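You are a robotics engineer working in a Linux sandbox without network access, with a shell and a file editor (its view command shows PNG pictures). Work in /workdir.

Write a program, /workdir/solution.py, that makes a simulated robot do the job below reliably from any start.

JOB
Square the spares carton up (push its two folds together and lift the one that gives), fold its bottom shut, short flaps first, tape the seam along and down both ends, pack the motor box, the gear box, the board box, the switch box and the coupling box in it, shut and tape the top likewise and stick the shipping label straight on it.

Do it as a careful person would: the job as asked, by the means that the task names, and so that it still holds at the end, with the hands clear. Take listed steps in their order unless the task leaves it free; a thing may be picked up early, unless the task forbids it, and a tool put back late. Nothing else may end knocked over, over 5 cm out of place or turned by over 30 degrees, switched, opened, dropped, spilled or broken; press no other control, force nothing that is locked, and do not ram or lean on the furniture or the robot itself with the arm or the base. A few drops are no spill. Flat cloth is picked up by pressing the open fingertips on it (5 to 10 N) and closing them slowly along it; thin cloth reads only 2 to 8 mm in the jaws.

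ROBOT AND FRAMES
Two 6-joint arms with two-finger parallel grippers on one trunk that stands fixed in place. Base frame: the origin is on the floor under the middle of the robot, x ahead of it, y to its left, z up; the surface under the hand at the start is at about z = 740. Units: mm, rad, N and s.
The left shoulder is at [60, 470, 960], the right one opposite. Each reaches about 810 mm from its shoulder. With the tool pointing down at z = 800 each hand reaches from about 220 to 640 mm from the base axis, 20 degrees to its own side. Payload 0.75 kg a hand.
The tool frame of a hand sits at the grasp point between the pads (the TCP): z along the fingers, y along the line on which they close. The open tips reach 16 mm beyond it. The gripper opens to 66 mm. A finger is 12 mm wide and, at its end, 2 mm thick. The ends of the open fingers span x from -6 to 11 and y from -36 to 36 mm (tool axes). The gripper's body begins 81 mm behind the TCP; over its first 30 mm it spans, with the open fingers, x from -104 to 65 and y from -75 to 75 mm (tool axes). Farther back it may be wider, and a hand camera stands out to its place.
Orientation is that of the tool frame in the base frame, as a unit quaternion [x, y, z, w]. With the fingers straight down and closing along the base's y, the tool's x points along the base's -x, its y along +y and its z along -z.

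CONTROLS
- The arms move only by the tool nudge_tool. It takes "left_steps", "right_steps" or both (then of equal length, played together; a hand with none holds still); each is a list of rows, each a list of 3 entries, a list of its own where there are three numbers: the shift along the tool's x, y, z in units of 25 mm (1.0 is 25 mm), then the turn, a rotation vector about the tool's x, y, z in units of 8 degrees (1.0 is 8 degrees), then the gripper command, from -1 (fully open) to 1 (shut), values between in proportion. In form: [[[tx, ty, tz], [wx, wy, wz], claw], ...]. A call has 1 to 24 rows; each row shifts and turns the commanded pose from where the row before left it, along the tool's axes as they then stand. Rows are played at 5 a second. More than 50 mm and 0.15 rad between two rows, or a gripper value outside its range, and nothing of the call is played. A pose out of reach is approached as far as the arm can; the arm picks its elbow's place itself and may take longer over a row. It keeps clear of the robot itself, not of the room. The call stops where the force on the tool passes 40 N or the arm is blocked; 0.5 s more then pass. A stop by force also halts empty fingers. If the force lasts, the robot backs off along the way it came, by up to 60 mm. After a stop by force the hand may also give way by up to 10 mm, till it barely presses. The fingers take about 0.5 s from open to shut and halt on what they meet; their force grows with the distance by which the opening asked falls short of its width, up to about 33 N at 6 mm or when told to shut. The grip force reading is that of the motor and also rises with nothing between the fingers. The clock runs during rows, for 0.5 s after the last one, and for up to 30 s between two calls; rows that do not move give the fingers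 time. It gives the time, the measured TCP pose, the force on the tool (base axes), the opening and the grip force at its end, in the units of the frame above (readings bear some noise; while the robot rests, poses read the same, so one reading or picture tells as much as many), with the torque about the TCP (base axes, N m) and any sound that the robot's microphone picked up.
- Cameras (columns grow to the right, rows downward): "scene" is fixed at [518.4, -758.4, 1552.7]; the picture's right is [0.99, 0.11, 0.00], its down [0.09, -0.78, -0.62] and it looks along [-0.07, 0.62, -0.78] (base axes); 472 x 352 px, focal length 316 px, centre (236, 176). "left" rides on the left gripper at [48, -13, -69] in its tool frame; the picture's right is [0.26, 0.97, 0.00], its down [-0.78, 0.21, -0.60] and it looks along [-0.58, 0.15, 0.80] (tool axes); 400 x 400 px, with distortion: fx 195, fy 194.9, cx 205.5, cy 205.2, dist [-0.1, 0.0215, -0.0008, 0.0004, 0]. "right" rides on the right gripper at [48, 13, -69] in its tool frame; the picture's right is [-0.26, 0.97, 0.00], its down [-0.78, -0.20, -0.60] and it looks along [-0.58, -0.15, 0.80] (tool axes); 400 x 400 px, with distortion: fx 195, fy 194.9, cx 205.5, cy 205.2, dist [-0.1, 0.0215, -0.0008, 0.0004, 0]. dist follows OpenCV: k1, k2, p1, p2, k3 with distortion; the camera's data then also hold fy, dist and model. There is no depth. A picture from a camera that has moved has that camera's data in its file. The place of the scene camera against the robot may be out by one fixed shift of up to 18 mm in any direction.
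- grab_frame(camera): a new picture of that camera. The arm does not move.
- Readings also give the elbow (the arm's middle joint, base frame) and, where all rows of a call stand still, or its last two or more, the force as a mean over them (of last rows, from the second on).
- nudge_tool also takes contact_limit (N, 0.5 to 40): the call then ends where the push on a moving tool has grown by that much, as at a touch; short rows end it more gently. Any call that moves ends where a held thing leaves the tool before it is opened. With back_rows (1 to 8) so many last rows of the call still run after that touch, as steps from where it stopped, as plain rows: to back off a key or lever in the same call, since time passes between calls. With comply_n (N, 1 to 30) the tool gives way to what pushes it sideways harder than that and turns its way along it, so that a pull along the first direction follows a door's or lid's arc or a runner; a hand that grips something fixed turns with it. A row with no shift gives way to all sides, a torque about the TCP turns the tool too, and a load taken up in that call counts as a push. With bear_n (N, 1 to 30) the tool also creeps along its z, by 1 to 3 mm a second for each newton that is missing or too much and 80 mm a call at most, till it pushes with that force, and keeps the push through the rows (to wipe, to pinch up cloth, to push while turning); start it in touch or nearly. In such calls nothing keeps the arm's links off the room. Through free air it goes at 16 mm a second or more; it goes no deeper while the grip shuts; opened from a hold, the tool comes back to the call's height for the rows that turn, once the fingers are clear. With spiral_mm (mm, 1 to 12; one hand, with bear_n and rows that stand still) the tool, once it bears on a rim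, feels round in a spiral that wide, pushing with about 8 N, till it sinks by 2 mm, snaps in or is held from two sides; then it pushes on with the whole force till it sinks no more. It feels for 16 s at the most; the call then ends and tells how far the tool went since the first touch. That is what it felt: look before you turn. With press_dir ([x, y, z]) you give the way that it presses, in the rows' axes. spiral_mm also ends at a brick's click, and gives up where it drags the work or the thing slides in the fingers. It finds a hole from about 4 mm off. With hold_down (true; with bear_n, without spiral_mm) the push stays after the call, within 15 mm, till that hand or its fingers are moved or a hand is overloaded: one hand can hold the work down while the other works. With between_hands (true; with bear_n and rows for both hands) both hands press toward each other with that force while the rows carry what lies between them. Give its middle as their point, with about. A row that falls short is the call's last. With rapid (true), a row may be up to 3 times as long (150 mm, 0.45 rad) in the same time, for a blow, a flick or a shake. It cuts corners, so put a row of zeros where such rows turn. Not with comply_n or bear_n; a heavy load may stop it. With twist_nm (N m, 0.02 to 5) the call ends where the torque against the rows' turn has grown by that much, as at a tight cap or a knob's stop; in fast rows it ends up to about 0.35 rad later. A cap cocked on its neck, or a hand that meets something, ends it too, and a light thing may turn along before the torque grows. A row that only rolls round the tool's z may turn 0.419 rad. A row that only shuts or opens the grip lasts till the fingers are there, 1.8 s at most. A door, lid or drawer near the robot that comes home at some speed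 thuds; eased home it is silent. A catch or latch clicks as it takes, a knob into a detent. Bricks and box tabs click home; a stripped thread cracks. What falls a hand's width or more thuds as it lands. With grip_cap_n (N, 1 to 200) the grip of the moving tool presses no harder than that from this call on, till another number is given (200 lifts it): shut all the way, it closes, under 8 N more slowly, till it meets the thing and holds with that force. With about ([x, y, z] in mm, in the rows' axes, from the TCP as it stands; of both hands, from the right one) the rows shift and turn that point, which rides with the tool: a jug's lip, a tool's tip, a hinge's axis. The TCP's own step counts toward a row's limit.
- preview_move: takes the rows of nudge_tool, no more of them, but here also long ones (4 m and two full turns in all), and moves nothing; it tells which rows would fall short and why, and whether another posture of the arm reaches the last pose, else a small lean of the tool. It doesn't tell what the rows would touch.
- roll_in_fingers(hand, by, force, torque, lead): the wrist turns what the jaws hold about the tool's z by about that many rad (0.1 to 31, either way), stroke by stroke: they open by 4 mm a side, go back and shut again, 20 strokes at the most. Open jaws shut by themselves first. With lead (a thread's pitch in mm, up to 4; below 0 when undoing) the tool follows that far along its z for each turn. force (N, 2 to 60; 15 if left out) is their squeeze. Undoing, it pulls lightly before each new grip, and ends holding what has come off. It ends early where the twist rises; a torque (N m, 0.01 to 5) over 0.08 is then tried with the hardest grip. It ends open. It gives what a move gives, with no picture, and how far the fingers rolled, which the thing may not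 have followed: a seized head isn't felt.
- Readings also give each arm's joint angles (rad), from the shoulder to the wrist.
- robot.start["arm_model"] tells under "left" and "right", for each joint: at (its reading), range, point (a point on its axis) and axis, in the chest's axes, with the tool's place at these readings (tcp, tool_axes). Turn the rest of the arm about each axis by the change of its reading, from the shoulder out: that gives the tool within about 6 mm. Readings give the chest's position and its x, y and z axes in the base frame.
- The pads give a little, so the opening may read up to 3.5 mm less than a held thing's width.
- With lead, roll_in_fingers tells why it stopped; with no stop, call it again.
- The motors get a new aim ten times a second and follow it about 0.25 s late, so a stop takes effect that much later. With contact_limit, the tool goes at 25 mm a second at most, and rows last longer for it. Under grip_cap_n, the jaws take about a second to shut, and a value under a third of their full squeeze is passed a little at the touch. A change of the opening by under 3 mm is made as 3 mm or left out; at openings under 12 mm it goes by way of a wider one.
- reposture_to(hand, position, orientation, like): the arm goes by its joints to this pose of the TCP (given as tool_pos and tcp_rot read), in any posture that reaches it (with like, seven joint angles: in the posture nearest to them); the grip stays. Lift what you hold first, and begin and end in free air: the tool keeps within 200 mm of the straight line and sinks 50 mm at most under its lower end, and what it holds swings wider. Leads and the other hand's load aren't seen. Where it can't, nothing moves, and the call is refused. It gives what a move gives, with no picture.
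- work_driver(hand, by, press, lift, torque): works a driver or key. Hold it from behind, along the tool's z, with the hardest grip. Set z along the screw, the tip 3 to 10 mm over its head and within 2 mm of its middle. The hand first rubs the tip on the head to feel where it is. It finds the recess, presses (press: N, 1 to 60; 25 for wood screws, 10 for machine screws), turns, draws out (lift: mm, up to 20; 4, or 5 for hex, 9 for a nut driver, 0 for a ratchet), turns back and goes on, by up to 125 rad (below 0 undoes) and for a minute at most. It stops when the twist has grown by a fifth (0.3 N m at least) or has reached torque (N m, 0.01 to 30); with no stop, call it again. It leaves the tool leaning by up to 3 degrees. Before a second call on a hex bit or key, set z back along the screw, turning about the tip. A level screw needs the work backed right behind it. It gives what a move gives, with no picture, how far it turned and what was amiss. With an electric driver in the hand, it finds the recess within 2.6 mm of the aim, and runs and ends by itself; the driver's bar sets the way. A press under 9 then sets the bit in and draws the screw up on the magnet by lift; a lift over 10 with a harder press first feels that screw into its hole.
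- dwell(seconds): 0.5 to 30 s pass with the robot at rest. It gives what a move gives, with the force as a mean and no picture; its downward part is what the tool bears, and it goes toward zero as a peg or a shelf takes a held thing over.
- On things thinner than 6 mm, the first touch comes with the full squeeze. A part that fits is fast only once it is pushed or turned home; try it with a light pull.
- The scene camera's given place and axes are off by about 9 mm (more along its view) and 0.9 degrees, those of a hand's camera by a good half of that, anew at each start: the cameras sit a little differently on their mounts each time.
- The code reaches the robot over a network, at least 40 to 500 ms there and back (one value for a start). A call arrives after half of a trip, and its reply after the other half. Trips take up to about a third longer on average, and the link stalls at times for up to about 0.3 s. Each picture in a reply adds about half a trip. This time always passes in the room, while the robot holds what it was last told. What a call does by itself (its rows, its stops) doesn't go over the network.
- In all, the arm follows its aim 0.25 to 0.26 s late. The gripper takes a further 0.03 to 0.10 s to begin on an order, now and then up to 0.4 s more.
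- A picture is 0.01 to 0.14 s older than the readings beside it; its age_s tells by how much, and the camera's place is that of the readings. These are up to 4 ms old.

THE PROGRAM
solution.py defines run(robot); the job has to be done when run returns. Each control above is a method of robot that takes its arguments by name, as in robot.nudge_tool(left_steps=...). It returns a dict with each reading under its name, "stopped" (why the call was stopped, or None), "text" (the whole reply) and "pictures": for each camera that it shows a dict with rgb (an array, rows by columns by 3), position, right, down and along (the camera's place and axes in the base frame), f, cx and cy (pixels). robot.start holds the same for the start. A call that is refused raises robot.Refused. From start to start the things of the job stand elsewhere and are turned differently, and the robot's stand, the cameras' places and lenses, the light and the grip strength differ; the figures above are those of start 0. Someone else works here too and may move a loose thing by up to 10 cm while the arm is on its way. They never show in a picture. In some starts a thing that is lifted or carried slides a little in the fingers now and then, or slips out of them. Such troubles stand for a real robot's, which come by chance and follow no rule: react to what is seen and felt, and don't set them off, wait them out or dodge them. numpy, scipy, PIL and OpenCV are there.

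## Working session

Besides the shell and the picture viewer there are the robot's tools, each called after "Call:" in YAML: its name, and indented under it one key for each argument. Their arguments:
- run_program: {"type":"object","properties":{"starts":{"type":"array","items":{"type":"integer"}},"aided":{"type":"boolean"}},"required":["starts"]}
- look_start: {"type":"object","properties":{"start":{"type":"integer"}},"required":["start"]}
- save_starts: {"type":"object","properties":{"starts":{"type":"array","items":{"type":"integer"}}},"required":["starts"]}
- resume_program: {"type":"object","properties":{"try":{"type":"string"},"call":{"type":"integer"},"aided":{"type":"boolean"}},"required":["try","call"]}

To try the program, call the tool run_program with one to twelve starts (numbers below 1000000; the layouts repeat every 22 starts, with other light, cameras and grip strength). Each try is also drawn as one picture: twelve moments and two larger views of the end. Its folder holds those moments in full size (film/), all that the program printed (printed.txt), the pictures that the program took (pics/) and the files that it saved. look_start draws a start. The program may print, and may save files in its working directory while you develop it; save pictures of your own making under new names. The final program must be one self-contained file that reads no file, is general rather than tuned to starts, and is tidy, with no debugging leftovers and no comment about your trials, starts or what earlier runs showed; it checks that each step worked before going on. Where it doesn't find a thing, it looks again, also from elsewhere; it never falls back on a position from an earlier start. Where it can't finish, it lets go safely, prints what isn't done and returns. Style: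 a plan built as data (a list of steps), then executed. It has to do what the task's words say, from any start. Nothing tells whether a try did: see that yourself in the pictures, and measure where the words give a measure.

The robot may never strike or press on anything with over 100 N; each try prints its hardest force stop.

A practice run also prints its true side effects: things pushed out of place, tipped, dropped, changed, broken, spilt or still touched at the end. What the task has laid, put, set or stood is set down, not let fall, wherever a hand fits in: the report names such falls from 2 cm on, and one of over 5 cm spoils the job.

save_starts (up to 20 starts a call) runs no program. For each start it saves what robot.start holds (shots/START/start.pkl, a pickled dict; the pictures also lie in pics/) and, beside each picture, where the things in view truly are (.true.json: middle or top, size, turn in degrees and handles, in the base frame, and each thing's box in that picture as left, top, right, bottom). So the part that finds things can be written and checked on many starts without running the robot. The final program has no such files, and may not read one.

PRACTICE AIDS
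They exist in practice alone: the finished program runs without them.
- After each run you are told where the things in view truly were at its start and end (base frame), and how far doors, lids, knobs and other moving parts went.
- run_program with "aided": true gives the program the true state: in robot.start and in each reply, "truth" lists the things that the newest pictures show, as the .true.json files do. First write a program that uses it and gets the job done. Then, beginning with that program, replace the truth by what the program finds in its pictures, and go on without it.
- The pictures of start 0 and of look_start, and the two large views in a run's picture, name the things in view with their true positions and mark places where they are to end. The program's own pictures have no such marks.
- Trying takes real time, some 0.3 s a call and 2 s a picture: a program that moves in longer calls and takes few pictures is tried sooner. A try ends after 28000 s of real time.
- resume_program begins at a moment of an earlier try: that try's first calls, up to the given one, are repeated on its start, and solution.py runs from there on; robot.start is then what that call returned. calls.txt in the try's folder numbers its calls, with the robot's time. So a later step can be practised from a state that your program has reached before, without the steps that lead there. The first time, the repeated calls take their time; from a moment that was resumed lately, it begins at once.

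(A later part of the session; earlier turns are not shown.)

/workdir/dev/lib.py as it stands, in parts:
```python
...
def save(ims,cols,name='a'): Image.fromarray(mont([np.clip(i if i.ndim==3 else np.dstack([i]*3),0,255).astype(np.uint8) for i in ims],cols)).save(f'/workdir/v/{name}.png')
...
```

Call:
run_program:
  starts: [104,105,106,107]

```text
start 104: the program ran to its end; ended at 1367 s after 751 calls; force stops 1, the hardest at 40 N; side effects: none; picture: runs/120_start104/film.png
truly, at the start (base frame, mm): motor box middle [425.0, 81.0, 763.0], turned 68.0 degrees; spares carton inside top [458.0, -168.0, 828.0], turned -89.0 degrees; gear box middle [441.0, 279.0, 756.0], turned -73.0 degrees; board box middle [565.0, 140.0, 751.0], turned -166.0 degrees; switch box middle [673.0, -172.0, 753.0], turned 74.0 degrees; coupling box middle [540.0, 42.0, 755.0], turned -25.0 degrees; shipping label middle [696.0, 148.0, 815.0], turned -91.0 degrees; spares carton left bottom flap middle [413.0, -134.0, 749.0], turned to 0.0 degrees (shut 90.0, open 0.0); spares carton front bottom flap middle [409.0, -169.0, 742.0], turned to 0.0 degrees (shut 90.0, open 0.0); spares carton left wall middle [502.0, -133.0, 749.0], turned to 2.0 degrees (shut 90.0, open 0.0); spares carton back bottom flap middle [412.0, -339.0, 752.0], turned to 0.0 degrees (shut 90.0, open 0.0); spares carton back wall middle [506.0, -338.0, 752.0], turned to 178.0 degrees (shut 90.0, open 0.0); spares carton left top flap middle [592.0, -131.0, 749.0], turned to 0.0 degrees (shut 90.0, open 0.0); spares carton front top flap middle [597.0, -166.0, 742.0], turned to 0.0 degrees (shut 90.0, open 0.0); spares carton back top flap middle [599.0, -336.0, 752.0], turned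 to 0.0 degrees (shut 90.0, open 0.0)
truly, at the end (base frame, mm): spares carton middle [540.0, -164.0, 792.0], turned -59.0 degrees; shipping label middle [411.0, -193.0, 845.0], turned -148.0 degrees; spares carton right top flap middle [507.0, -280.0, 839.0], turned to 89.9 degrees (shut 90.0, open 0.0); spares carton back top flap middle [431.0, -237.0, 843.0], turned to 90.1 degrees (shut 90.0, open 0.0); red tape gun middle [576.0, -540.0, 769.0], turned 13.0 degrees; spares carton right wall middle [530.0, -316.0, 792.0], turned to 87.8 degrees (shut 90.0, open 0.0); spares carton back wall middle [395.0, -260.0, 792.0], turned to 92.2 degrees (shut 90.0, open 0.0)
truly, parts that move: spares carton left bottom flap turns from 90 (shut) to 0 (open) degrees: 0 at the start, -3.4 to 101.9 on the way, 89.7 at the end; spares carton front bottom flap turns from 90 (shut) to 0 (open) degrees: 0 at the start, -8.3 to 90.3 on the way, 90 at the end; spares carton left wall turns from 90 (shut) to 0 (open) degrees: 2 at the start, 2 to 131.2 on the way, 87.8 at the end; spares carton back bottom flap turns from 90 (shut) to 0 (open) degrees: 0 at the start, -9.2 to 90.3 on the way, 90 at the end; spares carton back wall turns from 90 (shut) to 0 (open) degrees: 178 at the start, 48.8 to 178 on the way, 92.2 at the end; spares carton left top flap turns from 90 (shut) to 0 (open) degrees: 0 at the start, -0.4 to 96.2 on the way, 89.9 at the end; spares carton front top flap turns from 90 (shut) to 0 (open) degrees: 0 at the start, -8.7 to 90.3 on the way, 90 at the end; spares carton back top flap turns from 90 (shut) to 0 (open) degrees: 0 at the start, -7.4 to 90.3 on the way, 90.1 at the end
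trouble in "clear the boxes off the work place": the fingers did not get round the motor box
trouble in "pack the motor box": stopped in row 6 (right hand): the held thing left the tool; the commanded pose is now the measured one
done

start 105: the program ran to its end; ended at 517 s after 303 calls; force stops 0; side effects: none; picture: runs/120_start105/film.png
truly, at the start (base frame, mm): motor box middle [441.0, 12.0, 763.0], turned -39.0 degrees; spares carton inside top [410.0, -321.0, 828.0], turned -72.0 degrees; gear box middle [382.0, 175.0, 756.0], turned -74.0 degrees; board box middle [436.0, -109.0, 751.0], turned 10.0 degrees; switch box middle [555.0, 86.0, 753.0], turned -87.0 degrees; coupling box middle [481.0, 112.0, 755.0], turned -129.0 degrees; shipping label middle [647.0, -68.0, 815.0], turned -80.0 degrees; spares carton front bottom flap middle [363.0, -336.0, 742.0], turned to 0.0 degrees (shut 90.0, open 0.0); spares carton left bottom flap middle [356.0, -302.0, 749.0], turned to 0.0 degrees (shut 90.0, open 0.0); spares carton left wall middle [441.0, -274.0, 749.0], turned to 2.0 degrees (shut 90.0, open 0.0); spares carton back bottom flap middle [415.0, -498.0, 752.0], turned to 0.0 degrees (shut 90.0, open 0.0); spares carton back wall middle [504.0, -469.0, 752.0], turned to 178.0 degrees (shut 90.0, open 0.0); spares carton left top flap middle [527.0, -247.0, 749.0], turned to 0.0 degrees (shut 90.0, open 0.0); spares carton front top flap middle [541.0, -279.0, 742.0], turned to 0.0 degrees (shut 90.0, open 0.0); spares carton back top flap middle [593.0, -440.0, 752.0], turned to 0.0 degrees (shut 90.0, open 0.0); red tape gun middle [524.0, -696.0, 769.0], turned 10.0 degrees
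truly, at the end (base frame, mm): spares carton middle [344.0, -139.0, 876.0], turned -51.0 degrees; motor box middle [465.0, -852.0, 763.0], turned -43.0 degrees; gear box middle [440.0, -956.0, 756.0], turned -52.0 degrees; board box middle [364.0, -850.0, 751.0], turned -51.0 degrees; switch box middle [560.0, -821.0, 753.0], turned 145.0 degrees; coupling box middle [348.0, -957.0, 755.0], turned 121.0 degrees; shipping label middle [647.0, -68.0, 815.0], turned -80.0 degrees; spares carton right bottom flap middle [506.0, -231.0, 966.0], turned to -0.9 degrees (shut 90.0, open 0.0); spares carton front bottom flap middle [340.0, -142.0, 970.0], turned to -5.6 degrees (shut 90.0, open 0.0); spares carton right wall middle [506.0, -230.0, 876.0], turned to 51.8 degrees (shut 90.0, open 0.0); spares carton back bottom flap middle [520.0, -130.0, 970.0], turned to -6.0 degrees (shut 90.0, open 0.0); spares carton right top flap middle [506.0, -230.0, 787.0], turned to -0.0 degrees (shut 90.0, open 0.0); spares carton back wall middle [516.0, -133.0, 876.0], turned to 128.2 degrees (shut 90.0, open 0.0); spares carton left bottom flap middle [354.0, -40.0, 966.0], turned to -1.3 degrees (shut 90.0, open 0.0); spares carton front top flap middle [344.0, -138.0, 783.0], turned to 1.3 degrees (shut 90.0, open 0.0)
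truly, parts that move: spares carton front bottom flap turns from 90 (shut) to 0 (open) degrees: 0 at the start, -7.5 to 0 on the way, -5.6 at the end; spares carton left bottom flap turns from 90 (shut) to 0 (open) degrees: 0 at the start, -1.3 to 0.8 on the way, -1.3 at the end; spares carton left wall turns from 90 (shut) to 0 (open) degrees: 2 at the start, 2 to 95.8 on the way, 51.8 at the end; spares carton back bottom flap turns from 90 (shut) to 0 (open) degrees: 0 at the start, -7 to 1.5 on the way, -6 at the end; spares carton back wall turns from 90 (shut) to 0 (open) degrees: 178 at the start, 84.2 to 178 on the way, 128.2 at the end; spares carton left top flap turns from 90 (shut) to 0 (open) degrees: 0 at the start, -0.1 to 0 on the way, -0.1 at the end; spares carton front top flap turns from 90 (shut) to 0 (open) degrees: 0 at the start, 0 to 1.9 on the way, 1.3 at the end; spares carton back top flap turns from 90 (shut) to 0 (open) degrees: 0 at the start, -0.5 to 0.5 on the way, 0.5 at the end
trouble in "clear the boxes off the work place": the fingers did not close on the board box
trouble in "clear the boxes off the work place": the board box has been moved
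trouble in "clear the boxes off the work place": stopped in row 5 (right hand): the held thing left the tool; the commanded pose is now the measured one
trouble in "spread the long flaps": the carton does not show where or as it should be
trouble in "spread the long flaps": the carton does not show where or as it should be
trouble in "spread the long flaps": the carton does not show where or as it should be
not done: spread the long flaps; fold the bottom shut; tape the bottom; put the tape gun back; check the tape on the bottom; choose a site for packing; turn the carton over; pack the motor box; pack the gear box; pack the board box; pack the switch box; pack the coupling box; fold the top shut; tape the top; check the tape on the top; lay the label on; press the label down

start 106: the program ran to its end; ended at 1429 s after 685 calls; force stops 0; side effects: none; picture: runs/120_start106/film.png
truly, at the start (base frame, mm): motor box middle [359.0, -68.0, 763.0], turned 150.0 degrees; spares carton inside top [403.0, -274.0, 828.0], turned -82.0 degrees; gear box middle [386.0, 90.0, 756.0], turned 23.0 degrees; board box middle [590.0, -50.0, 751.0], turned 86.0 degrees; switch box middle [661.0, -188.0, 753.0], turned 53.0 degrees; coupling box middle [491.0, 114.0, 755.0], turned 95.0 degrees; shipping label middle [596.0, 127.0, 815.0], turned -90.0 degrees; spares carton front bottom flap middle [354.0, -281.0, 742.0], turned to 0.0 degrees (shut 90.0, open 0.0); spares carton left bottom flap middle [353.0, -245.0, 749.0], turned to 0.0 degrees (shut 90.0, open 0.0); spares carton back bottom flap middle [378.0, -449.0, 752.0], turned to 0.0 degrees (shut 90.0, open 0.0); spares carton left wall middle [442.0, -233.0, 749.0], turned to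 2.0 degrees (shut 90.0, open 0.0); spares carton back wall middle [471.0, -436.0, 752.0], turned to 178.0 degrees (shut 90.0, open 0.0); spares carton left top flap middle [532.0, -221.0, 749.0], turned to 0.0 degrees (shut 90.0, open 0.0); spares carton front top flap middle [540.0, -255.0, 742.0], turned to 0.0 degrees (shut 90.0, open 0.0); spares carton back top flap middle [564.0, -423.0, 752.0], turned to 0.0 degrees (shut 90.0, open 0.0)
truly, at the end (base frame, mm): spares carton middle [518.0, -162.0, 792.0], turned -57.0 degrees; shipping label middle [405.0, -232.0, 845.0], turned -147.0 degrees; spares carton right top flap middle [488.0, -279.0, 839.0], turned to 89.9 degrees (shut 90.0, open 0.0); spares carton back top flap middle [412.0, -238.0, 843.0], turned to 90.2 degrees (shut 90.0, open 0.0); spares carton back wall middle [375.0, -261.0, 792.0], turned to 92.2 degrees (shut 90.0, open 0.0); spares carton right wall middle [512.0, -314.0, 792.0], turned to 87.8 degrees (shut 90.0, open 0.0); spares carton front top flap middle [481.0, -186.0, 843.0], turned to 90.0 degrees (shut 90.0, open 0.0); spares carton left top flap middle [405.0, -145.0, 839.0], turned to 89.9 degrees (shut 90.0, open 0.0)
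truly, parts that move: spares carton front bottom flap turns from 90 (shut) to 0 (open) degrees: 0 at the start, -7.8 to 90.3 on the way, 90 at the end; spares carton left bottom flap turns from 90 (shut) to 0 (open) degrees: 0 at the start, -1.8 to 105.5 on the way, 89.7 at the end; spares carton back bottom flap turns from 90 (shut) to 0 (open) degrees: 0 at the start, -9.3 to 90.7 on the way, 90 at the end; spares carton left wall turns from 90 (shut) to 0 (open) degrees: 2 at the start, 2 to 129 on the way, 87.8 at the end; spares carton back wall turns from 90 (shut) to 0 (open) degrees: 178 at the start, 51 to 178 on the way, 92.2 at the end; spares carton left top flap turns from 90 (shut) to 0 (open) degrees: 0 at the start, -1.4 to 96.1 on the way, 89.9 at the end; spares carton front top flap turns from 90 (shut) to 0 (open) degrees: 0 at the start, -7.9 to 90.3 on the way, 90 at the end; spares carton back top flap turns from 90 (shut) to 0 (open) degrees: 0 at the start, -7.3 to 90.3 on the way, 90.2 at the end
trouble in "clear the boxes off the work place": the motor box has been moved
done

start 107: the program ran to its end; ended at 1429 s after 722 calls; force stops 0; side effects: none; picture: runs/120_start107/film.png
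truly, at the start (base frame, mm): motor box middle [358.0, -41.0, 763.0], turned -172.0 degrees; spares carton inside top [301.0, -246.0, 828.0], turned -78.0 degrees; gear box middle [357.0, 41.0, 756.0], turned 163.0 degrees; board box middle [602.0, -54.0, 751.0], turned -10.0 degrees; switch box middle [373.0, 163.0, 753.0], turned 165.0 degrees; coupling box middle [475.0, 55.0, 755.0], turned 8.0 degrees; shipping label middle [590.0, 89.0, 815.0], turned -74.0 degrees; spares carton back top flap middle [472.0, -383.0, 752.0], turned to 0.0 degrees (shut 90.0, open 0.0); spares carton back wall middle [380.0, -403.0, 752.0], turned to 178.0 degrees (shut 90.0, open 0.0); spares carton front top flap middle [437.0, -217.0, 742.0], turned to 0.0 degrees (shut 90.0, open 0.0); spares carton left top flap middle [426.0, -183.0, 749.0], turned to 0.0 degrees (shut 90.0, open 0.0); spares carton left wall middle [338.0, -202.0, 749.0], turned to 2.0 degrees (shut 90.0, open 0.0); spares carton back bottom flap middle [289.0, -422.0, 752.0], turned to 0.0 degrees (shut 90.0, open 0.0); spares carton front bottom flap middle [253.0, -256.0, 742.0], turned to 0.0 degrees (shut 90.0, open 0.0); spares carton left bottom flap middle [250.0, -221.0, 749.0], turned to 0.0 degrees (shut 90.0, open 0.0); red tape gun middle [474.0, -646.0, 769.0], turned 10.0 degrees
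truly, at the end (base frame, mm): spares carton middle [521.0, -166.0, 792.0], turned -57.0 degrees; shipping label middle [408.0, -237.0, 845.0], turned -147.0 degrees; spares carton back top flap middle [414.0, -240.0, 843.0], turned to 90.2 degrees (shut 90.0, open 0.0); spares carton right top flap middle [491.0, -281.0, 839.0], turned to 89.9 degrees (shut 90.0, open 0.0); spares carton back wall middle [377.0, -263.0, 792.0], turned to 91.3 degrees (shut 90.0, open 0.0); spares carton right wall middle [516.0, -317.0, 792.0], turned to 88.7 degrees (shut 90.0, open 0.0); spares carton front top flap middle [485.0, -189.0, 843.0], turned to 90.0 degrees (shut 90.0, open 0.0); spares carton left top flap middle [407.0, -148.0, 839.0], turned to 89.9 degrees (shut 90.0, open 0.0); red tape gun middle [472.0, -647.0, 769.0], turned 13.0 degrees
truly, parts that move: spares carton back top flap turns from 90 (shut) to 0 (open) degrees: 0 at the start, -7.8 to 90.3 on the way, 90.2 at the end; spares carton back wall turns from 90 (shut) to 0 (open) degrees: 178 at the start, 48.7 to 178 on the way, 91.3 at the end; spares carton front top flap turns from 90 (shut) to 0 (open) degrees: 0 at the start, -8.6 to 90.3 on the way, 90 at the end; spares carton left top flap turns from 90 (shut) to 0 (open) degrees: 0 at the start, -1.5 to 95.8 on the way, 89.9 at the end; spares carton left wall turns from 90 (shut) to 0 (open) degrees: 2 at the start, 2 to 131.3 on the way, 88.7 at the end; spares carton back bottom flap turns from 90 (shut) to 0 (open) degrees: 0 at the start, -9 to 90.7 on the way, 90 at the end; spares carton front bottom flap turns from 90 (shut) to 0 (open) degrees: 0 at the start, -7.7 to 90.3 on the way, 90 at the end; spares carton left bottom flap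 turns from 90 (shut) to 0 (open) degrees: 0 at the start, -4 to 98.9 on the way, 89.8 at the end
done
```

```bash
cd /workdir; cmp solution.py keep/C.py && echo same; python - <<'EOF'
from PIL import Image, ImageDraw
import glob
runs=[f'runs/118_start{s}' for s in (92,93,94,95,96,97,99,101,103)]+[f'runs/120_start{s}' for s in (104,106,107)]
W=Image.new('RGB',(1600,1200))
for i,r in enumerate(runs):
    hand=[p for p in sorted(glob.glob(r+'/pics/*.png')) if 'scene' not in p]
    im=Image.open(hand[-1]).convert('RGB').resize((400,400));ImageDraw.Draw(im).text((5,5),r[5:],fill=(255,255,0))
    W.paste(im,(i%4*400,i//4*400))
W.save('/tmp/end.png')
EOF
grep -n "open(\|pickle\|truth\|print(" solution.py | grep -v "opened(" | cut -c1-130
```

```text
same
2140:        print(f'going on by feel: {trouble}')
2393:        print(f'trouble with the front flap: {trouble}')
2855:        print(f'the {name} slipped into the carton')
3107:            print(f'the tape gun could not be put down: {trouble}')
3116:            print(f'the {hand} hand could not back off: {trouble}')
3170:            print(f'trouble in "{step.purpose}": {trouble}')
3185:    print('not done: ' + '; '.join(purposes) if purposes else 'done')
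```

View /tmp/end.png

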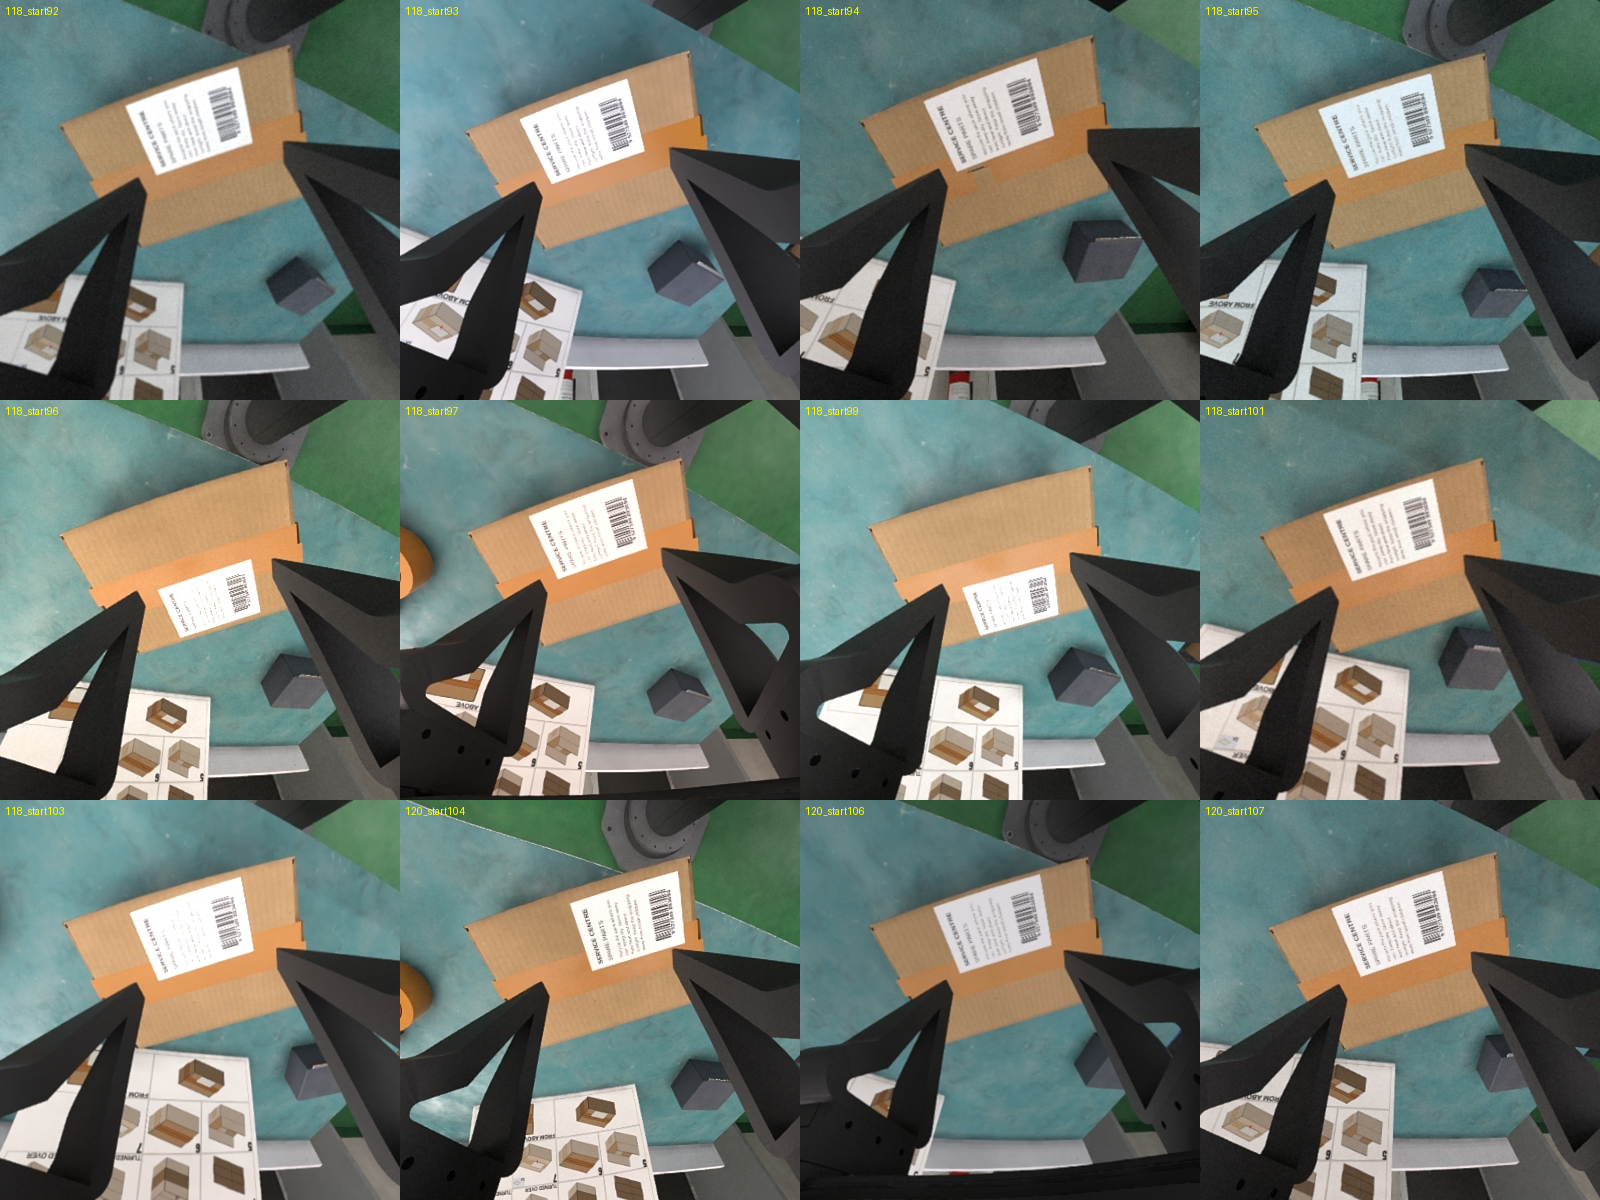

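View /workdir/runs/120_start105/film.png

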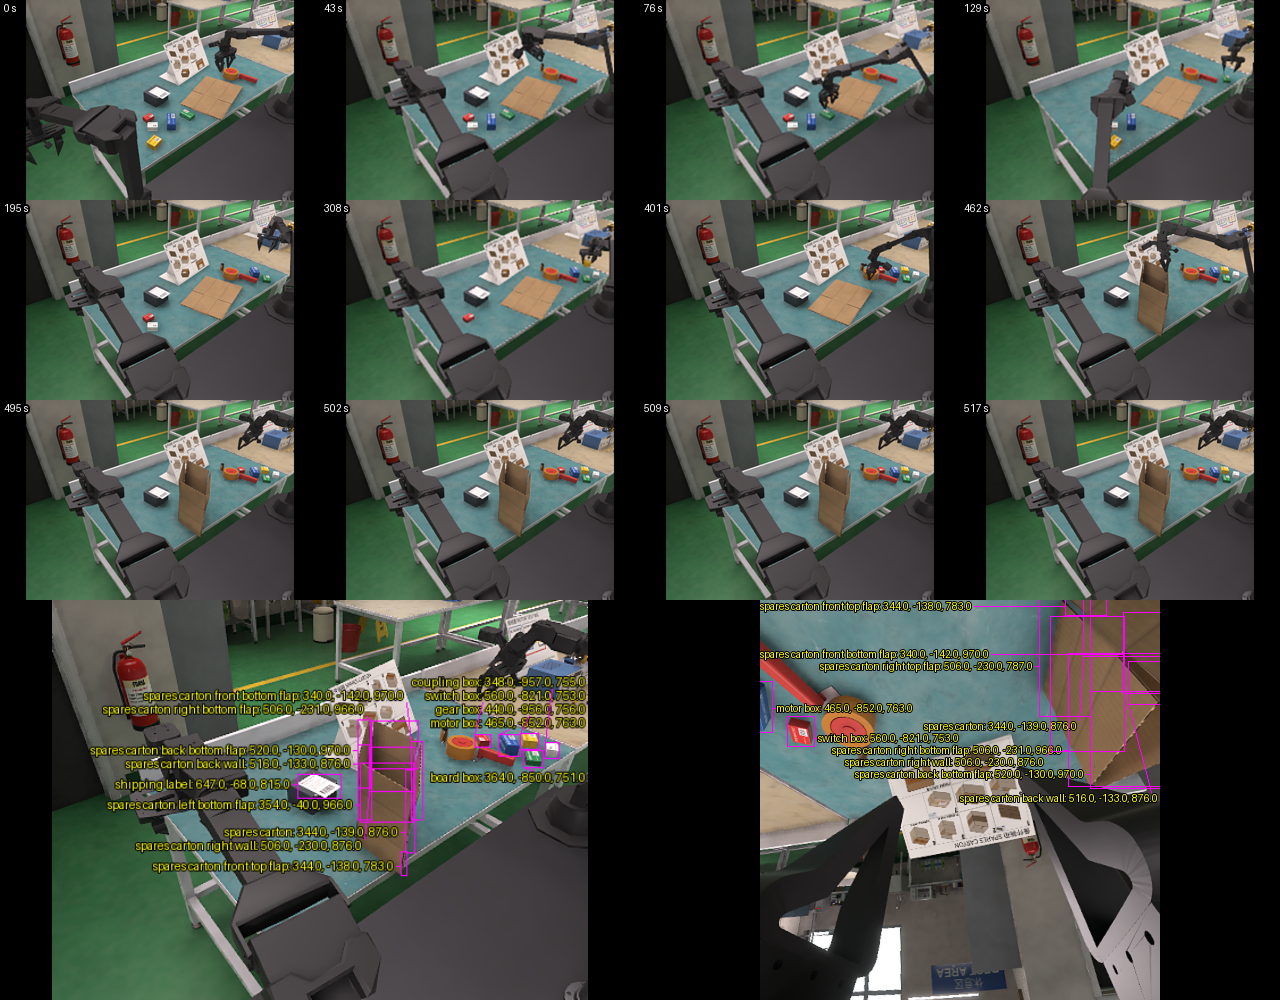

